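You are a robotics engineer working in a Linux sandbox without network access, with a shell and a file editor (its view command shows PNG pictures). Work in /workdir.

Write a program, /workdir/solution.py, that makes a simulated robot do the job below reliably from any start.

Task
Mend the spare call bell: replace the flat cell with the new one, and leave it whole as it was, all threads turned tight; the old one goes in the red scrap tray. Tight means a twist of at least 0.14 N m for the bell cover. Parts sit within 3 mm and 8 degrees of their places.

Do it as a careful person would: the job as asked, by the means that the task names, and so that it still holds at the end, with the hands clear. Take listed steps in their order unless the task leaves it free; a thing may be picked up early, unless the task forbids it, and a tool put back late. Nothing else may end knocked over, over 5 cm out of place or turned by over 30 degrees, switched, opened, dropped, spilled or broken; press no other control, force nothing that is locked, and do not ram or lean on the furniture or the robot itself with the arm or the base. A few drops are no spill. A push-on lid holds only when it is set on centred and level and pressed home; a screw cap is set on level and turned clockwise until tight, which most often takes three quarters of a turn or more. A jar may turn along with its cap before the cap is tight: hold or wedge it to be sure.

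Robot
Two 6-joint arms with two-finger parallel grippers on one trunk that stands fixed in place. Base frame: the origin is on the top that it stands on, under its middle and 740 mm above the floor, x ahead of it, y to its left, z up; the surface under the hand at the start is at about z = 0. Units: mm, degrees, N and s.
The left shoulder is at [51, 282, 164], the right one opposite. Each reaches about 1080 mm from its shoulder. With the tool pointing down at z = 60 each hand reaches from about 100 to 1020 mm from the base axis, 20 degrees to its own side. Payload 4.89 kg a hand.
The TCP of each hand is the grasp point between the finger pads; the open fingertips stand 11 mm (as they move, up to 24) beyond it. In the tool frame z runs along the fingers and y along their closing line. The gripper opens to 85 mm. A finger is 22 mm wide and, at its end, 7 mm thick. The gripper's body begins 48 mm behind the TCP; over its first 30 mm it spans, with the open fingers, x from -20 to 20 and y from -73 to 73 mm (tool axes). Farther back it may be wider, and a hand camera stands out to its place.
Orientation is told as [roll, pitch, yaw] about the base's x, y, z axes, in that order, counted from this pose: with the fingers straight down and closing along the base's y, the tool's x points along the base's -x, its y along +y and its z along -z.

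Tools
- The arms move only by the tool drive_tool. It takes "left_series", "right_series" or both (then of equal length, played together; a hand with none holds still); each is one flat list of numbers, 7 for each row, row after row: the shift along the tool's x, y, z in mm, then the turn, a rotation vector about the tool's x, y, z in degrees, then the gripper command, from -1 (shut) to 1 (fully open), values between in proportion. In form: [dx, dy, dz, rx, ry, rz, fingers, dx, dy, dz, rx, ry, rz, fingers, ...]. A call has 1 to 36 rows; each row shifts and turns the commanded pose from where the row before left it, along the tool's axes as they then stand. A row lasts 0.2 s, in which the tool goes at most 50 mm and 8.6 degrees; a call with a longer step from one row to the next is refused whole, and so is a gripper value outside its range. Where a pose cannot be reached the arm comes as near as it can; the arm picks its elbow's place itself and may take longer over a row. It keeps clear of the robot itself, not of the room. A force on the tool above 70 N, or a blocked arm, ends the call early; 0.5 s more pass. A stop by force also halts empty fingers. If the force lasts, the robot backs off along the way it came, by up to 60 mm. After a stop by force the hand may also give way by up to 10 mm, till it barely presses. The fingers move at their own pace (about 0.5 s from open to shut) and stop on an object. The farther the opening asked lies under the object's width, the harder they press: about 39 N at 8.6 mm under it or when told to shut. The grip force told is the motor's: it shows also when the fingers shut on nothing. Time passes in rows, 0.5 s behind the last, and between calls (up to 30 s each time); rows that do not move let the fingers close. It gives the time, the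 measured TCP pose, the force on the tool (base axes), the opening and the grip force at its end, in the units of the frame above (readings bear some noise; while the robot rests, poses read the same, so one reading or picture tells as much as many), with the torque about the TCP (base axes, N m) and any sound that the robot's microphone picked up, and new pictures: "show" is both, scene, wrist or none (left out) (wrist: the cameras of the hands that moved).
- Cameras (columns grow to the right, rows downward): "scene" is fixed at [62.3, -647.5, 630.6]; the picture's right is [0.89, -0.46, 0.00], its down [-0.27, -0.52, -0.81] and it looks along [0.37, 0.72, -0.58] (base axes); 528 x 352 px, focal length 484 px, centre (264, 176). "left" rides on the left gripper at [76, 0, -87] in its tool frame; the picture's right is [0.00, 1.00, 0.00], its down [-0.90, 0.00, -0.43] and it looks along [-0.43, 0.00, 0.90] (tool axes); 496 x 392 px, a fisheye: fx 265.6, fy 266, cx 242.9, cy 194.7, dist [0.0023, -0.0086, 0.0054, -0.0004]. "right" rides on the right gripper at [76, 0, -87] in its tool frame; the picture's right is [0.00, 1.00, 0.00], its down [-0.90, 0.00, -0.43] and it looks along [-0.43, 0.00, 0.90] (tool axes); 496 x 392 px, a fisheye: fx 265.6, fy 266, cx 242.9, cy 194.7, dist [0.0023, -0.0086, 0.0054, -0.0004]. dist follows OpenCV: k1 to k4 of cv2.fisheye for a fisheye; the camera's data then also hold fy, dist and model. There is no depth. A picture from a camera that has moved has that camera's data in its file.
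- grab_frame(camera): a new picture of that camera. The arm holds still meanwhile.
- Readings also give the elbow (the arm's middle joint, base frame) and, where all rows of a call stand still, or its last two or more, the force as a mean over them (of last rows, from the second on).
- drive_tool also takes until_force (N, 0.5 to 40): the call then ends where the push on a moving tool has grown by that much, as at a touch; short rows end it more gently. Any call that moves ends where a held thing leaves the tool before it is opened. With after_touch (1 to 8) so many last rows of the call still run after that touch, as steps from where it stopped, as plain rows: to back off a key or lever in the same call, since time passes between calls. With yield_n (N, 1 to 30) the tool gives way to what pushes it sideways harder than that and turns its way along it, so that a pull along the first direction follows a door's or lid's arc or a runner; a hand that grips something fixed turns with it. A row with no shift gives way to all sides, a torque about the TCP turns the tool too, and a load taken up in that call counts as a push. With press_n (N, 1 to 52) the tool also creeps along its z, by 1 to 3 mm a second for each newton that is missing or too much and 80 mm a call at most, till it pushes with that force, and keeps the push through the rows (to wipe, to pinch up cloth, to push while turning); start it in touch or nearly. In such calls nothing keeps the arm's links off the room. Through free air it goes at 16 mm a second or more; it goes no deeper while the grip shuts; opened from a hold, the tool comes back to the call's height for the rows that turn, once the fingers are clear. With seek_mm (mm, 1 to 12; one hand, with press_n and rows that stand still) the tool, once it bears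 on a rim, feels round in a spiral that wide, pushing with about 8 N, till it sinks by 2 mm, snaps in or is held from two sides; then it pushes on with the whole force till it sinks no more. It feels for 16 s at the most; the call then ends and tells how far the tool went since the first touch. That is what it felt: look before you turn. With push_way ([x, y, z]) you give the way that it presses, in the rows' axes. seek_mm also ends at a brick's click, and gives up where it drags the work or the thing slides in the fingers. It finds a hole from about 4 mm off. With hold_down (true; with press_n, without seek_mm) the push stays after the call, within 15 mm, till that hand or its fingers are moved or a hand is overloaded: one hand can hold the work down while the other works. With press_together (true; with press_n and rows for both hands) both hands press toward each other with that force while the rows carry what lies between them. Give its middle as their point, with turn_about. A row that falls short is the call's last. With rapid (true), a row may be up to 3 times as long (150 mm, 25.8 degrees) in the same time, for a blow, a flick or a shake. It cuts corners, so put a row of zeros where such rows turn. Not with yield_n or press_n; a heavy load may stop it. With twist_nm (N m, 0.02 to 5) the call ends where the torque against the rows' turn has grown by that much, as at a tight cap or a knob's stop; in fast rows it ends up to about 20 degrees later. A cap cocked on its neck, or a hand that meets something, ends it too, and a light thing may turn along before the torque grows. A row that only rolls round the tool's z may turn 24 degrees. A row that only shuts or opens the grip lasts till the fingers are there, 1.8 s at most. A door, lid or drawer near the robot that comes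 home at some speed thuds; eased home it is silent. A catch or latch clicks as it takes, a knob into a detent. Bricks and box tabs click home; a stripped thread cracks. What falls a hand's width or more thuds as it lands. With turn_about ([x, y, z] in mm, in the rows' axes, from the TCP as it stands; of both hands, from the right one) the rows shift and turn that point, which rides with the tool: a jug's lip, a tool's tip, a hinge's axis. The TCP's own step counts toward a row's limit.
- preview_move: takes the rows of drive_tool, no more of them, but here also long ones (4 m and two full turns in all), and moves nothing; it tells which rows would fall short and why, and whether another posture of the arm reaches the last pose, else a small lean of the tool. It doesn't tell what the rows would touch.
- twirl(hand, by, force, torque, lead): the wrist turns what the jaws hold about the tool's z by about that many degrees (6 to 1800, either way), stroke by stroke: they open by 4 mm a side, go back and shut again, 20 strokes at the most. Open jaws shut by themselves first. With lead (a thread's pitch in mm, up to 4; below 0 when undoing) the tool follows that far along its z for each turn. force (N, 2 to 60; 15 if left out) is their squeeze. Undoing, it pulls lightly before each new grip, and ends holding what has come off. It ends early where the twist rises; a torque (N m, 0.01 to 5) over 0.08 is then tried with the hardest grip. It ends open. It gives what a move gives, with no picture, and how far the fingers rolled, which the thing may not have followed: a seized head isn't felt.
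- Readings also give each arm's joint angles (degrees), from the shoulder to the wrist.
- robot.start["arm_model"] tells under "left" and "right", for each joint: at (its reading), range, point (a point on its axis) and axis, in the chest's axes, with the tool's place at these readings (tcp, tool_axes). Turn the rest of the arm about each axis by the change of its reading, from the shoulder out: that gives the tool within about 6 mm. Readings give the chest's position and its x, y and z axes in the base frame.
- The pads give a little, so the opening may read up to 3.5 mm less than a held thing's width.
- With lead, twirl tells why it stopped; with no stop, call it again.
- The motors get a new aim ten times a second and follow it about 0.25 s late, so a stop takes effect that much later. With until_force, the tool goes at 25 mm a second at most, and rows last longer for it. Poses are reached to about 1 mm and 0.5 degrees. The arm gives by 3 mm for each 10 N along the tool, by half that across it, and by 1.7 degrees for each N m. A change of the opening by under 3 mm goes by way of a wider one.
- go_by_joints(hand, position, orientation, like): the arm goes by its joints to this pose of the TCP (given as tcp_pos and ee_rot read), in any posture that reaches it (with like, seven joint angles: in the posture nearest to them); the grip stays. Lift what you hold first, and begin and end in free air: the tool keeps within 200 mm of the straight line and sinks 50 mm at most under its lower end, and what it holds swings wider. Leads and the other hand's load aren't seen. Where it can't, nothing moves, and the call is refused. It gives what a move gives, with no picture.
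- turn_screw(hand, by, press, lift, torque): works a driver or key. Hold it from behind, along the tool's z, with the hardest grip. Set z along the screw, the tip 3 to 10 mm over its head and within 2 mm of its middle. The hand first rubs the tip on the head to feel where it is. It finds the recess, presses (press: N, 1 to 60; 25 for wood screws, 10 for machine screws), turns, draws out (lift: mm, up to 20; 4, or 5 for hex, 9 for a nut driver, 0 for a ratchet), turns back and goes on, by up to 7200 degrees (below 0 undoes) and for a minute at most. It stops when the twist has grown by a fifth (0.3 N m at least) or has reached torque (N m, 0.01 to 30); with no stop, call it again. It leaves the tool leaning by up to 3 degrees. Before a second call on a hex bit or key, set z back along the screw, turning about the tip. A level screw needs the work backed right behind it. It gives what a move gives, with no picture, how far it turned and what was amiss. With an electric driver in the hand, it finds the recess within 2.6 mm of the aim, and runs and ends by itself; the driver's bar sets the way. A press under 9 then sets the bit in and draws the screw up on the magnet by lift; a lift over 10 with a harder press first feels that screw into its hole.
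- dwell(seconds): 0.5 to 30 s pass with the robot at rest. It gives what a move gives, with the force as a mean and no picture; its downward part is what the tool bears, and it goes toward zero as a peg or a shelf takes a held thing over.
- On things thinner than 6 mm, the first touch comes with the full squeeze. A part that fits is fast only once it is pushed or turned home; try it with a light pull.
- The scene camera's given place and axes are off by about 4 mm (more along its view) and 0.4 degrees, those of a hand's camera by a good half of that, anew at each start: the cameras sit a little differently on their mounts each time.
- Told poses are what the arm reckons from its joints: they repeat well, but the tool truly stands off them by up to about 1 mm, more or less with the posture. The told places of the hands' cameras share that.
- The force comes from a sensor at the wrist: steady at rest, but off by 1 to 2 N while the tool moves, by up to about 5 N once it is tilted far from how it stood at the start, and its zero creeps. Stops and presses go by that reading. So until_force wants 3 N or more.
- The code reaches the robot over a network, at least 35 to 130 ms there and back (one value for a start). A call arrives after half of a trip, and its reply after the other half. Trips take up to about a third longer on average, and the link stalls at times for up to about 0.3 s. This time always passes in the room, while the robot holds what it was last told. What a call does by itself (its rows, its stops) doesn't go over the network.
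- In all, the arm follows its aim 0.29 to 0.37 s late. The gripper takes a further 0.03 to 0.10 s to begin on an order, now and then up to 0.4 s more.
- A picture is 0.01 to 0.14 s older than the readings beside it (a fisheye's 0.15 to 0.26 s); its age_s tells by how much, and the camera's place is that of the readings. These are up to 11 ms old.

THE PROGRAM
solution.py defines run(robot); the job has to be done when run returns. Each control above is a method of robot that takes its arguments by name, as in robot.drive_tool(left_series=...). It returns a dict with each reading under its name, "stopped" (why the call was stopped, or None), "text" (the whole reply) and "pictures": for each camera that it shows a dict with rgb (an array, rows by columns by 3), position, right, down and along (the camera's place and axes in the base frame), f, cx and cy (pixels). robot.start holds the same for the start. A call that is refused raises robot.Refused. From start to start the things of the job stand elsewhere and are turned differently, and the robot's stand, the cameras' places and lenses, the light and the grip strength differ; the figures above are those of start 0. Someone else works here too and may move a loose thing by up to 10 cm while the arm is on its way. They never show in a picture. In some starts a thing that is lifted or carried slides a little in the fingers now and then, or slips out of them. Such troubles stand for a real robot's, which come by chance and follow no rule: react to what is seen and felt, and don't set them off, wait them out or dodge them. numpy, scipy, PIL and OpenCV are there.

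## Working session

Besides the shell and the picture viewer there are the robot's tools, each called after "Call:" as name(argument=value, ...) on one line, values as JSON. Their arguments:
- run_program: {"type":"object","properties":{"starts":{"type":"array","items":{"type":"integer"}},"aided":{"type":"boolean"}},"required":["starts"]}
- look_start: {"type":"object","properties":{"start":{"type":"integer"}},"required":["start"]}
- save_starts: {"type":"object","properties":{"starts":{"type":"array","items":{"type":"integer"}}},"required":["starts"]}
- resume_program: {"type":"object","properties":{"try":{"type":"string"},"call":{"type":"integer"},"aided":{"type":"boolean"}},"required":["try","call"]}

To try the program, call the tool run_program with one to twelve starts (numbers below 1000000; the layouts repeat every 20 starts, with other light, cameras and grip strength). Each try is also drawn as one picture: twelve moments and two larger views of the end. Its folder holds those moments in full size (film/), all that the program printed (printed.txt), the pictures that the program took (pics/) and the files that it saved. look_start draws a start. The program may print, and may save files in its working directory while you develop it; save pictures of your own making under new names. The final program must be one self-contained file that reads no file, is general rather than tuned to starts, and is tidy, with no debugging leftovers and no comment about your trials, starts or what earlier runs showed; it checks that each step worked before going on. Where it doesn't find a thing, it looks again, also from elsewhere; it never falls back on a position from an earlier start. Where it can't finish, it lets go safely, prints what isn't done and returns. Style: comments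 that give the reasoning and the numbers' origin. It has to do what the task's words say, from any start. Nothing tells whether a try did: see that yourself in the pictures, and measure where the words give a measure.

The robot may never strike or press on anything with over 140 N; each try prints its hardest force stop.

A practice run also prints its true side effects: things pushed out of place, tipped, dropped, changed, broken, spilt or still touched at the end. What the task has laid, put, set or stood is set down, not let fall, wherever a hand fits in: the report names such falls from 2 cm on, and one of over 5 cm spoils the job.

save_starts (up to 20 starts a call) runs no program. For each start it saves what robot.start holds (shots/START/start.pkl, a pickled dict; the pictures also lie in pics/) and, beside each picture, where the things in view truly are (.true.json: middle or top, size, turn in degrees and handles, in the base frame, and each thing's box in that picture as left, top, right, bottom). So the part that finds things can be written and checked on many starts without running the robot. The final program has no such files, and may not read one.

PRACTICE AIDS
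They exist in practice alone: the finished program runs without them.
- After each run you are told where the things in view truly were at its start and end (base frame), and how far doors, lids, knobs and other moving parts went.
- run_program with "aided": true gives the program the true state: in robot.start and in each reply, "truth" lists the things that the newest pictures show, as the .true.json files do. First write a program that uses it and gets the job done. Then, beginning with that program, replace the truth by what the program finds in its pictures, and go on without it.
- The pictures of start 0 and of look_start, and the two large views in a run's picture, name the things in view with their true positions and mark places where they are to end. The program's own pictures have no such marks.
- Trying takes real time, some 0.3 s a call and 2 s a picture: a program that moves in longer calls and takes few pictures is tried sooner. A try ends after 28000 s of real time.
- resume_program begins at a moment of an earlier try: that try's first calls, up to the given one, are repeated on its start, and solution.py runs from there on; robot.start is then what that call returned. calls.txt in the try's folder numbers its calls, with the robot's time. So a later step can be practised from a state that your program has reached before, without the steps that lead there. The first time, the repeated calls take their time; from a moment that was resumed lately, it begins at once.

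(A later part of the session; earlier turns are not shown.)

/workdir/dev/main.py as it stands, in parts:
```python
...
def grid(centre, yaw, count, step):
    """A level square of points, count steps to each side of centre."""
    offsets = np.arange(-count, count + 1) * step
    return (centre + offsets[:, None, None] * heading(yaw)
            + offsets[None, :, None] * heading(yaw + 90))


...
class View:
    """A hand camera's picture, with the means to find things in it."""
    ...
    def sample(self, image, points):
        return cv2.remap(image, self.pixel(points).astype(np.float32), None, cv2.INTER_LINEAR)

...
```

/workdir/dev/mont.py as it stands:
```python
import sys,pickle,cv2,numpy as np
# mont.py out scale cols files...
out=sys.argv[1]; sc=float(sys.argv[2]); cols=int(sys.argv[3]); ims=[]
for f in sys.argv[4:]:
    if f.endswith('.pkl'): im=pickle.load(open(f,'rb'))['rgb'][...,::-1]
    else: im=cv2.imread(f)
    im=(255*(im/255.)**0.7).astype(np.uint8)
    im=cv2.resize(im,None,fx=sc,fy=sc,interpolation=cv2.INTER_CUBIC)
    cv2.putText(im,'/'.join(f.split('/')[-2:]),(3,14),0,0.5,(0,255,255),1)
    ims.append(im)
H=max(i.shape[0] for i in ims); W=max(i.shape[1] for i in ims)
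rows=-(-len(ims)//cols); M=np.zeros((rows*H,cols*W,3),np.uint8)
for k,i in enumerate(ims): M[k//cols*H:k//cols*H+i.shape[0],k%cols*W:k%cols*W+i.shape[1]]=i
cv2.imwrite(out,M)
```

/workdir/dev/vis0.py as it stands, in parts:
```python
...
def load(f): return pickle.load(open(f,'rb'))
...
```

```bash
        if not cell:
            raise Mishap('the new cell is no longer where it lay')
        # In the bay the tips get only 1.5 mm under the cell's axis, so they may be no lower
        # here. The arm is up to 1 mm off in height: feel for the table.
        grip = tips_at(at(cell.place, 3.5), wrap(cell.yaw, self.bay_yaw, 180), BAY_LEAN)
        hand.settle(grip.raised(5))
        if not hand.touch(13) or hand.tips[2] > 2.5:
            raise Mishap('the fingers do not get down beside the new cell')
        hand.settle(grip.raised(hand.tips[2]))
        hand.hold(NEW_CELL, NEW_CELL.width, 0, grip)
        del self.places[NEW_CELL]

        over = tips_at(at(foot.place, 42), wrap(foot.yaw, self.bay_yaw, 180), BAY_LEAN)
        self.travel(hand, over)
        # The contacts leave 1 mm at each end: aim with the cell as it now sits in the fingers.
        held = hand.look().find(NEW_CELL.pattern, hand.tips - 3.5 * UP, 8, foot.yaw, 0)
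        along = (held.place - hand.tips) @ heading(foot.yaw)
        if held.score < 0.35 or abs(along) > 3:
            raise Mishap('the new cell has shifted in the fingers')
        hand.settle(over.shifted(-along * heading(foot.yaw)).raised(-5))
        # 3.5 mm deeper than the tips can go, which makes about 12 N.
        hand.lift(19.5 - 37, step=2)
        hand.move(hand.pose._replace(point=hand.point))
        if hand.tips[2] > 27:
            raise Mishap('the new cell does not go into its clip')
        self.let_go(hand, 13)
        return False

    def press_cell_home(self):
        """Push on the cell with the shut fingertips, and feel that it lies at its height."""
        hand = self.worker
        foot, _ = self.look_into_bay()
        hand.grip(0)
        hand.settle(tips_at(at(foot.place, 38), self.bay_yaw, BAY_LEAN))
        hand.touch(16, force=14)
        top = hand.tips[2]
        hand.lift(25)
        if abs(top - NEW_CELL.seat - NEW_CELL.tall) > 1.5:
            raise Mishap('the new cell does not go home')
        self.seated.add(NEW_CELL)


def run(robot):
    job = Job(robot)
    steps = job.steps()
    for i, (name, step) in enumerate(steps):
        try:
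            job.achieve(step)
        except Mishap as mishap:
            print(f'Could not {name}: {mishap}.')
            print('Not done: ' + '; '.join(name for name, _ in steps[i:]) + '.')
            break
    else:
        print('The bell has its new cell and is closed tight; the old cell is in the tray.')
    try:
        job.recover()
        job.park(job.worker)
    except Mishap as mishap:
        print(f'The hands could not be parked: {mishap}.')
E
cat > dev/hook.py <<'E'


# ---- practice hooks
import pickle, time as _time
_log = open('log.txt', 'w'); _S = dict(n=0, T={}, job=None, tag='')
def note(*a): print(*[np.round(x, 1).tolist() if isinstance(x, np.ndarray) else round(float(x), 2) if isinstance(x, (float, np.floating)) else x for x in a], file=_log, flush=True)
_call = Rig.call
def call(self, name, **k):
    r = _call(self, name, **k); _S['n'] += 1
    h = 'left' if 'left_series' in k or k.get('hand') == 'left' else 'right'
    note(_S['n'], r['clock'], name[:5], h[0], r[h+'_tcp_pos'], r[h+'_ee_rot'], 'F', r[h+'_force'], 'w', r[h+'_gripper_width'], r[h+'_grasp_force'],
         [x[:130] for x in r['text'].split('\n') if not x.startswith(('left_','right_','chest','clock','right joints','left joints','head'))])
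    return r
Rig.call = call
_reaches = Hand.reaches
def reaches(self, poses):
    ok = _reaches(self, poses); _S['n'] += 1
    if not ok: note('    no', self.side, poses[-1].point, poses[-1].yaw, poses[-1].lean)
    return ok
Hand.reaches = reaches
_look = Hand.look
def look(self):
    import sys
    v = _look(self); r = self.rig.reply; tag = sys._getframe(1).f_code.co_name
    if tag == 'look_at': tag = sys._getframe(1).f_locals['thing'].name.split()[0]
    d = dict(v.picture); d.update(side=self.side, reading={k: x for k, x in r.items() if k not in ('pictures', 'truth')}, truth=r.get('truth') or [], mount=self.mount)
    pickle.dump(d, open('%03d_%s.pkl' % (_S['n'], tag), 'wb'))
    for t in d['truth']:
        if 'centre' in t:
            o = _S['T'].get(t['name'])
            if o is not None and (np.abs(np.array(o['centre']) - t['centre']).max() > 1.5 or abs(wrap(o['yaw'] - t['yaw'])) > 4 or abs(o['tilt'] - t['tilt']) > 3):
                note('    T', t['name'], t['centre'], t['yaw'], t['tilt'])
            _S['T'][t['name']] = t
    return v
Hand.look = look
def _spy(name, show):
    old = getattr(Job, name)
    def new(self, *a, **k):
        r = old(self, *a, **k); show(self, r, *a); return r
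    setattr(Job, name, new)
_spy('recognise', lambda s, r, v, t, p, reach: note('  see', t.name, *(r or ('NONE', v.find(t.pattern, p, reach)[:2]))))
_spy('see_foot', lambda s, r, v: note('  see foot', *r))
_spy('choose', lambda s, r, h, o, op, f=None: len(o) != 24 and note('  chose', *r, 'crowd', s.crowding(r, op, f)))
_spy('find_bell', lambda s, r: note('  bell', s.worker.side, s.bell, s.plus, s.worker.mount, s.places[NEW_CELL], s.places[TRAY]))
_touch = Hand.touch
def touch(self, *a, **k):
    r = _touch(self, *a, **k)
    if r: note('  touch', self.side[0], self.load and self.load.name, 'tips', self.tips, 'tcp', self.point[2])
    return r
Hand.touch = touch
_init = Mishap.__init__
def init(self, *a): note('  MISHAP', *a); print('mishap', _S['n'], *a); _init(self, *a)
Mishap.__init__ = init
_steps = Job.steps
def steps(self):
    def wrapped(name, f):
        def g(): note('  ==', name); return f()
        return name, g
    return [wrapped(*s) for s in _steps(self)]
Job.steps = steps
E
cat > dev/brief.sh <<'E'
# brief.sh N [exclude] : the notable lines of the last N runs
for d in $(ls -dtr /workdir/runs/* | tail -$1); do echo == $(basename $d); grep -E "^  |'[a-z]" $d/log.txt | grep -vE 'changed by as much' | sed -E 's/^([0-9]+) [0-9.]+ (drive|twirl) (.) \[[^]]*\] \[[^]]*\] /\1 \3 /' | grep -vE "${2:-zzzz}" | cut -c1-170; done
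E
python3 -m pyflakes dev/main.py; cat dev/main.py dev/hook.py > solution.py; python3 -c "import ast;ast.parse(open('solution.py').read())"; wc -l dev/main.py
```

```text
1095 dev/main.py
python3.13: No module named pyflakes
```

Call:
run_program(starts=[40], aided=true)

```text
start 40: the program ran to its end; ended at 662 s after 408 calls; force stops 0; side effects: none; picture: runs/023_start40/film.png
truly, at the start (base frame, mm): bell key middle [255.0, 0.0, 49.0], turned -90.0 degrees; new cell middle [297.0, -100.0, 5.0], turned -45.0 degrees; bell cover middle [255.0, 0.0, 34.0], turned -90.0 degrees; red scrap tray top [235.0, 200.0, 4.0], turned -90.0 degrees; bell leaflet middle [502.0, -70.0, 133.0], turned -71.0 degrees; scrap tray middle [235.0, 200.0, 15.0], turned -90.0 degrees
truly, at the end (base frame, mm): switch board middle [215.0, -93.0, 7.0], turned -90.0 degrees; bell key middle [160.0, -84.0, 7.0], turned -89.0 degrees; new cell middle [252.0, -3.0, 30.0], turned -103.0 degrees; bell cover middle [150.0, 60.0, 14.0], turned -90.0 degrees; flat cell middle [237.0, 206.0, 9.0], turned -94.0 degrees; red scrap tray top [235.0, 200.0, 4.0], turned -90.0 degrees
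mishap 249 the fingers missed the new cell
mishap 268 the fingers missed the new cell
mishap 286 the fingers missed the new cell
mishap 305 the fingers missed the new cell
mishap 324 the fingers missed the new cell
mishap 343 the fingers missed the new cell
mishap 362 the fingers missed the new cell
mishap 364 the fingers missed the new cell
mishap 372 the foot is not to be seen in its nest
mishap 380 the foot is not to be seen in its nest
mishap 388 the foot is not to be seen in its nest
mishap 396 the foot is not to be seen in its nest
mishap 404 the foot is not to be seen in its nest
mishap 406 the foot is not to be seen in its nest
Could not fit the new cell: the foot is not to be seen in its nest.
Not done: fit the new cell; put the switch board back; put the key back; screw the cover tight.
```

```bash
cd /workdir; sh dev/brief.sh 1 | head -110; sed -n '/^23[0-9] \|^24[0-9] /p' runs/023_start40/log.txt | cut -c1-150
```

```text
== 023_start40
  == find the bell
  bell right [254.5, -0.3, 0.0] 270.0 [-0.5, -2.2, 0.4, 0.0, -0.2, -0.0] [296.3, -100.0, 0.0] [237.7, 199.4, 0.0]
  == lay the new cell ready
  see new cell 0.9 [295.8, -98.8, 0.0] -44.89
    no right [158.5, -9.9, 28.1] -90.0 45
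    no right [158.5, -37.9, 28.1] -90.0 45
  chose [210.5, 86.1, 28.1] -90.0 45 crowd 0
  see new cell 0.9 [295.7, -99.0, 0.0] -45.33
  chose [210.5, 95.7, 26.5] -90.0 0 crowd 17
  touch r new cell tips [210.3, 95.9, 2.2] tcp 26.7
  == lay the new cell ready
    T new cell [213.0, 94.0, 5.0] -90.0 33
  see new cell 0.91 [212.2, 94.0, 0.0] -89.33
  == take the cover off
  see cover 0.68 [254.4, -0.2, 20.0] 0.0
  chose [150.5, 59.7, 23.0] 0.0 0.0 crowd 0
  see cover 0.66 [254.4, -0.2, 20.0] 0.0
    T bell cover [255.0, 0.0, 54.0] 0.0 0
  touch r cover tips [150.2, 60.2, 2.9] tcp 22.8
  == take the cover off
    T bell cover [150.0, 60.0, 14.0] -90.0 0
  see cover 0.83 [149.2, 59.4, 0.0] 0.0
  == take the key off
  see key 0.8 [253.6, -0.1, 42.0] 0.0
  chose [158.5, -84.3, 28.7] 0.0 0.0 crowd 0
  see key 0.79 [253.9, -0.5, 42.0] 0.0
  chose [253.9, -0.5, 70.7] 0.0 0.0 crowd 4
  touch r key tips [159.4, -83.9, 5.2] tcp 28.9
  == take the key off
    T bell key [160.0, -84.0, 7.0] -89.0 0
  see key 0.82 [159.2, -84.0, 0.0] 0.0
  == take the switch board off
  see switch board 0.77 [253.9, -0.2, 32.0] 92.0
  chose [214.5, -92.3, 28.5] 0.0 0.0 crowd 0
  see switch board 0.76 [253.8, 0.1, 32.0] 92.0
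  chose [253.8, 0.1, 60.5] 2.0 0.0 crowd 12
  touch r switch board tips [214.2, -92.6, 4.6] tcp 29.1
  == take the switch board off
    T switch board [215.0, -93.0, 7.0] -90.0 0
  see switch board 0.86 [214.6, -92.8, 0.0] -89.78
  == put the old cell in the tray
  see tray 0.78 [234.8, 198.5, 0.0] -90.22
  see old cell 0.89 [254.2, -0.2, 19.5] -90.22
  see foot 0.84 [254.3, 0.0, 0.0] 270.0
  touch r None tips [254.2, 0.1, 23.7] tcp 48.8
  touch l None tips [254.0, 0.4, 19.8] tcp 43.3
183 r F [2.5, 0.9, -2.2] w 10.1 26.9 ['heard: pop']
    T flat cell [235.0, 37.0, 62.0] -93.0 2
  see tray 0.7 [236.6, 206.9, 0.0] -90.67
  chose [236.5, 197.3, 31.1] -90.67 45 crowd 16
  touch r old cell tips [236.7, 207.4, 7.8] tcp 32.9
  == put the old cell in the tray
    T flat cell [237.0, 206.0, 9.0] -94.0 5
  see tray 0.75 [234.2, 198.5, 0.0] -90.22
  == fit the new cell
  see new cell 0.91 [212.0, 94.2, 0.0] -89.33
  see foot 0.85 [254.2, -0.1, 0.0] 270.0
  see new cell 0.89 [212.0, 95.1, 0.0] -89.33
  touch r None tips [211.8, 95.4, 0.2] tcp 25.0
    T new cell [255.0, -1.0, 45.0] -91.0 30
226 r F [-0.6, 0.8, 11.9] w 10.1 26.1 ['heard: snap']
  == fit the new cell
    T new cell [255.0, -5.0, 32.0] -84.0 32
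    T bell foot [256.0, -5.0, 30.0] -84.0 0
  see new cell 0.89 [256.0, -6.0, 19.5] -83.11
  see new cell 0.86 [252.9, -4.0, 19.5] -83.56
    no right [162.5, -9.9, 28.1] -90.0 45
    no right [162.5, -37.9, 28.1] -90.0 45
  chose [210.5, 86.1, 28.1] -90.0 45 crowd 0
  see new cell 0.89 [256.1, -5.8, 19.5] -82.67
  touch r None tips [255.8, -5.9, 42.1] tcp 66.4
  MISHAP the fingers missed the new cell
  see new cell 0.86 [253.3, -4.0, 19.5] -83.56
    no right [162.5, -9.9, 28.1] -90.0 45
    no right [162.5, -37.9, 28.1] -90.0 45
  chose [210.5, 86.1, 28.1] -90.0 45 crowd 0
  see new cell 0.88 [256.3, -5.4, 19.5] -82.67
  touch r None tips [256.7, -5.4, 38.0] tcp 62.3
  MISHAP the fingers missed the new cell
  see new cell 0.86 [252.1, -5.1, 19.5] -84.89
    no right [162.5, -13.9, 28.1] -90.0 45
  chose [210.5, 86.1, 28.1] -90.0 45 crowd 0
  see new cell 0.86 [252.5, -4.9, 19.5] -85.33
  touch r None tips [253.1, -4.7, 32.1] tcp 54.7
  MISHAP the fingers missed the new cell
  see new cell 0.89 [255.2, -5.5, 19.5] -84.0
    no right [162.5, -9.9, 28.1] -90.0 45
    no right [158.5, -37.9, 28.1] -90.0 45
  chose [210.5, 86.1, 28.1] -90.0 45 crowd 0
  see new cell 0.85 [252.2, -4.1, 19.5] -84.44
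  touch r None tips [253.6, -10.5, 42.1] tcp 66.4
  MISHAP the fingers missed the new cell
  see new cell 0.89 [255.2, -5.5, 19.5] -83.56
    no right [158.5, -9.9, 28.1] -90.0 45
    no right [158.5, -37.9, 28.1] -90.0 45
  chose [210.5, 86.1, 28.1] -90.0 45 crowd 0
  see new cell 0.86 [252.4, -3.9, 19.5] -85.33
  touch r None tips [253.6, -10.6, 42.0] tcp 66.3
  MISHAP the fingers missed the new cell
  see new cell 0.89 [255.3, -5.3, 19.5] -83.56
    no right [162.5, -9.9, 28.1] -90.0 45
    no right [158.5, -37.9, 28.1] -90.0 45
  chose [210.5, 86.1, 28.1] -90.0 45 crowd 0
  see new cell 0.86 [252.5, -3.7, 19.5] -85.33
  touch r None tips [258.0, -3.8, 32.3] tcp 54.9
  MISHAP the fingers missed the new cell
  see new cell 0.89 [255.1, -5.2, 19.5] -84.0
    no right [158.5, -9.9, 28.1] -90.0 45
    no right [158.5, -37.9, 28.1] -90.0 45
231 384.7 drive r [304.1, -1.2, 94.2] [-0.1, -0.2, 0.0] F [-1.1, 0.6, 0.4] w 12.8 0.0 []
232 385.6 drive r [304.1, -1.1, 94.3] [-0.1, -0.2, 0.0] F [-1.0, 0.6, 0.3] w 12.8 0.1 []
234 391.4 drive r [220.9, 29.8, 94.5] [0.1, -0.1, 135.2] F [-0.4, -0.1, 1.0] w 13.2 0.0 []
235 392.3 drive r [221.0, 29.8, 94.5] [0.1, -0.1, 135.1] F [-0.1, -0.2, 1.0] w 13.2 0.0 []
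236 397.4 drive r [233.8, -0.3, 259.8] [0.2, -0.2, 0.0] F [0.2, 0.6, 0.2] w 13.2 0.1 []
237 398.3 drive r [233.8, -0.3, 259.7] [0.2, -0.2, 0.0] F [0.1, 0.6, 0.2] w 13.2 0.1 []
242 400.9 drive r [302.9, -3.9, 94.3] [-0.1, 0.1, 0.0] F [0.4, -0.1, 1.3] w 12.8 0.1 []
243 401.8 drive r [302.9, -3.9, 94.4] [-0.1, 0.1, 0.0] F [0.1, 0.1, 1.0] w 12.8 0.1 []
245 403.7 drive r [302.9, -3.8, 94.3] [-0.1, 0.1, 0.0] F [0.2, 0.2, 1.0] w 22.1 0.0 []
246 408.4 drive r [255.5, -5.8, 71.0] [0.0, 0.3, 97.4] F [-0.6, 0.1, 1.3] w 22.1 0.1 []
247 409.7 drive r [255.8, -5.7, 66.4] [0.0, 0.4, 97.4] F [-0.2, 0.3, 1.4] w 22.1 0.1 ["stopped in row 4 (right hand): the force on the tool changed by
248 410.6 drive r [256.1, -5.5, 67.2] [0.0, 0.3, 97.4] F [0.0, -0.1, 0.3] w 22.1 0.1 []
249 411.7 drive r [256.0, -5.5, 67.2] [0.0, 0.3, 97.4] F [0.1, -0.2, 0.4] w 2.1 0.0 []
```

```bash
cd /workdir && sed -n '/^21[0-9] \|^22[0-9] \|^230 /p' runs/023_start40/log.txt | cut -c1-150; ls runs/023_start40/*.pkl | sed -n 28,40p | xargs -n1 basename | tr '\n' ' '; python3 dev/mont.py m1.png 1.0 3 $(ls runs/023_start40/{20,21,22,23}*.pkl | tail -6)
```

```text
210 357.2 drive r [212.9, 85.8, 34.0] [-0.1, 45.2, -89.8] F [2.0, 1.5, -1.8] w 23.5 0.0 []
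211 358.1 drive r [211.7, 86.0, 34.0] [-0.1, 45.2, -89.8] F [2.6, 1.6, -1.8] w 23.5 0.0 []
212 360.2 drive r [211.8, 86.0, 25.0] [-0.1, 45.2, -89.8] F [1.9, 1.1, -0.1] w 23.5 0.1 ["stopped in row 7 (right hand): the force on the tool changed
213 361.1 drive r [211.7, 84.9, 29.2] [-0.2, 44.7, -89.3] F [2.3, 0.5, -2.2] w 23.5 0.0 []
214 362.1 drive r [212.7, 85.8, 29.1] [-0.2, 44.7, -89.3] F [1.7, 0.8, -1.8] w 23.5 0.0 []
215 363.0 drive r [212.0, 85.9, 27.9] [-0.2, 44.7, -89.3] F [1.6, 0.5, -1.3] w 23.5 0.1 []
216 363.9 drive r [212.7, 85.7, 29.3] [-0.2, 44.7, -89.3] F [2.3, 0.9, -1.8] w 23.5 0.0 []
217 364.8 drive r [211.9, 84.8, 28.3] [-0.2, 44.7, -89.3] F [1.8, 0.5, -1.8] w 23.5 0.1 []
218 365.9 drive r [212.0, 84.8, 28.3] [-0.2, 44.7, -89.3] F [2.1, 0.6, -1.7] w 10.1 26.4 []
219 368.6 drive r [254.9, -10.1, 67.7] [-0.1, 44.9, -89.7] F [1.8, 0.8, -1.4] w 10.1 26.9 []
220 369.5 drive r [254.8, -10.0, 67.7] [-0.1, 44.9, -89.7] F [2.0, 0.5, -1.5] w 10.1 26.8 []
221 370.5 drive r [253.8, -10.0, 62.5] [-0.1, 44.9, -90.2] F [2.0, 1.1, -1.4] w 10.1 26.9 []
222 371.4 drive r [254.7, -10.9, 61.5] [-0.1, 44.9, -90.2] F [2.1, 1.1, -1.8] w 10.1 26.5 []
223 372.3 drive r [253.7, -10.9, 61.4] [-0.1, 44.9, -90.2] F [2.1, 0.9, -2.3] w 10.1 27.1 []
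224 373.2 drive r [254.7, -9.8, 62.6] [-0.1, 44.9, -90.2] F [2.3, 0.6, -2.1] w 10.1 27.1 []
225 374.1 drive r [254.6, -11.0, 62.5] [-0.1, 44.9, -90.2] F [2.2, 0.4, -2.5] w 10.1 26.8 []
226 376.6 drive r [254.3, -10.6, 48.2] [0.3, 45.3, -90.1] F [-0.6, 0.8, 11.9] w 10.1 26.1 ['heard: snap']
227 377.5 drive r [254.3, -10.4, 48.4] [-0.1, 45.1, -90.2] F [2.3, 1.7, -0.8] w 10.1 27.1 []
228 379.1 drive r [253.9, -10.4, 48.6] [-0.1, 45.2, -90.3] F [-0.4, 0.6, -0.8] w 12.4 0.2 []
229 380.2 drive r [254.0, -10.3, 72.4] [-0.1, 45.1, -90.3] F [2.1, 0.5, -2.0] w 13.2 0.1 []
163_switch.pkl 166_tray.pkl 169_old.pkl 172_look_into_bay.pkl 189_tray.pkl 197_tray.pkl 200_new.pkl 203_look_into_bay.pkl 206_fit_new_cell.pkl 220_fit_new_cell.pkl 232_new.pkl 235_new.pkl 237_overview.pkl ls: cannot access 'runs/023_start40/21*.pkl': No such file or directory
```

View /workdir/m1.png

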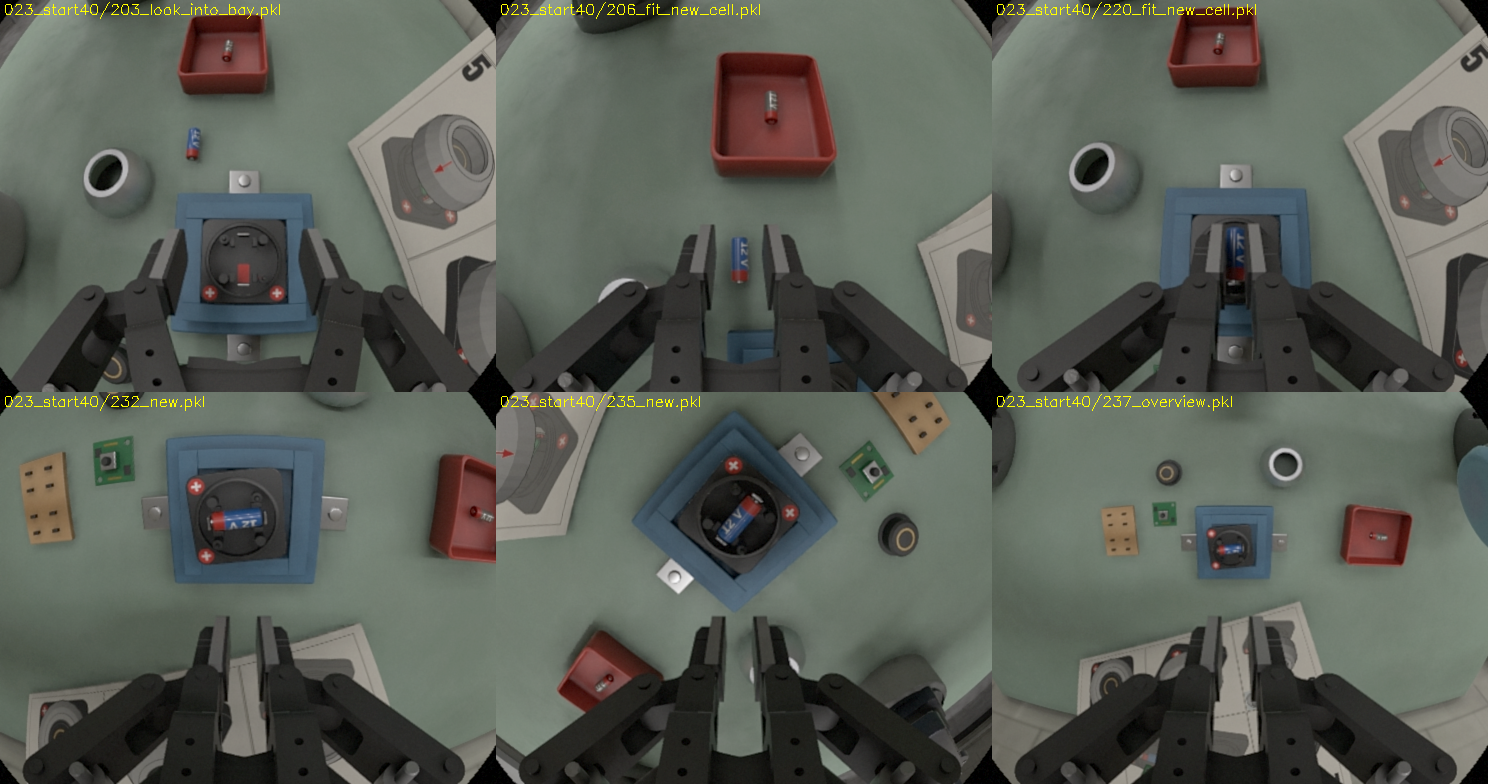

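```bash
cd /workdir && cat > dev/w.py <<'E'
import sys,pickle,glob; sys.path.insert(0,'/workdir/dev')
from main import *
np.set_printoptions(precision=2,suppress=True,linewidth=200)
def V(f):
    d=pickle.load(open(f,'rb')); v=View(d,d['reading'][d['side']+'_gripper_width'],d.get('mount',np.zeros(6))); v.T={t['name']:t for t in d['truth']}; v.d=d; v.name=f.split('/')[-1][:-4]; return v
def show(v,c,half,px=380,gain=2.2,ticks=0):
    col=v.sample(v.colour,grid(np.array(c,float),0,px//2,2*half/px))
    im=(np.clip(col/gain,0,1)**0.7*255).astype(np.uint8)[:px,:px,::-1].copy()
    if ticks:
        for a in np.arange(-(half//ticks)*ticks,half,ticks):
            for b in np.arange(-(half//ticks)*ticks,half,ticks): cv2.circle(im,(int(px/2+b*px/2/half),int(px/2+a*px/2/half)),1,(0,255,255),-1)
    cv2.putText(im,v.name,(3,14),0,0.5,(0,255,255),1)
    return im
def sheet(ims,cols,out='/workdir/m1.png'):
    ims=ims+[ims[0]*0]*(-len(ims)%cols); cv2.imwrite(out,np.vstack([np.hstack(ims[i:i+cols]) for i in range(0,len(ims),cols)]))
E
python3 - <<'E'
import sys; sys.path.insert(0,'/workdir/dev')
from w import *
R='runs/023_start40/'
sheet([show(V(R+'203_look_into_bay.pkl'),[254.2,-0.1,z],22,520,0.8,5) for z in (22,32)]+[show(V(R+'169_old.pkl'),[254.2,-0.1,32],22,520,0.8,5)],3)
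E
grep -h -B8 -A4 "heard: snap" runs/01[5-9]*/printed.txt runs/01[5-9]*/log.txt 2>/dev/null | cut -c1-170 | head -40
```

```text
go [254.8 -10.   50. ] | t 223.7 [254.7, -10.0, 51.8] [0.4, 45.0, -89.8] F [0.3, 2.0, 4.0] M [-0.13, -0.04, -0.03] w 9.9 38.5 []
@@ in cmd 24.9 corner [254.7, -0.4, 26.7] F [0.3, 2.0, 4.0] 9.9 38.5 None []
go [254.8 -10.   49. ] | t 224.5 [254.8, -10.0, 51.4] [0.4, 45.0, -89.8] F [0.0, 1.9, 4.8] M [-0.08, -0.04, -0.06] w 9.9 38.6 []
@@ in cmd 23.9 corner [254.8, -0.4, 26.3] F [0.0, 1.9, 4.8] 9.9 38.6 None []
go [254.8 -10.   48. ] | t 225.4 [255.1, -10.0, 49.6] [0.4, 45.0, -89.8] F [-0.1, 2.3, 4.4] M [-0.12, -0.06, -0.07] w 9.9 38.8 []
@@ in cmd 22.9 corner [255.1, -0.4, 24.5] F [-0.1, 2.3, 4.4] 9.9 38.8 None []
go [254.8 -10.   47. ] | t 226.2 [255.1, -10.0, 49.4] [0.4, 45.0, -89.8] F [0.1, 2.5, 5.6] M [-0.18, -0.02, -0.01] w 9.9 39.0 []
@@ in cmd 21.9 corner [255.1, -0.4, 24.3] F [0.1, 2.5, 5.6] 9.9 39.0 None []
go [254.8 -10.   46. ] | t 227.0 [254.8, -10.3, 48.5] [0.5, 45.0, -89.8] F [-0.8, 2.2, 4.5] M [-0.16, -0.07, -0.05] w 9.9 38.9 ['heard: snap']
@@ in cmd 20.9 corner [254.8, -0.7, 23.4] F [-0.8, 2.2, 4.5] 9.9 38.9 None ['heard: snap']
go [254.8 -10.   45. ] | t 227.9 [254.7, -10.3, 48.4] [0.6, 45.1, -89.7] F [-0.6, 2.6, 9.4] M [-0.15, -0.07, -0.09] w 9.9 39.2 []
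@@ in cmd 19.9 corner [254.7, -0.7, 23.3] F [-0.6, 2.6, 9.4] 9.9 39.2 None []
   T t5 [('new cell', [255.0, -1.0, 25.0], -91.0, 3), ('bell foot', [255.0, 0.0, 24.0], -90.0, 0)]
go [254.7 -10.3  48.4] | t 228.8 [254.8, -10.4, 48.5] [0.4, 44.9, -89.8] F [-0.1, 2.1, -0.3] M [-0.14, -0.11, -0.07] w 9.9 39.1 []
```

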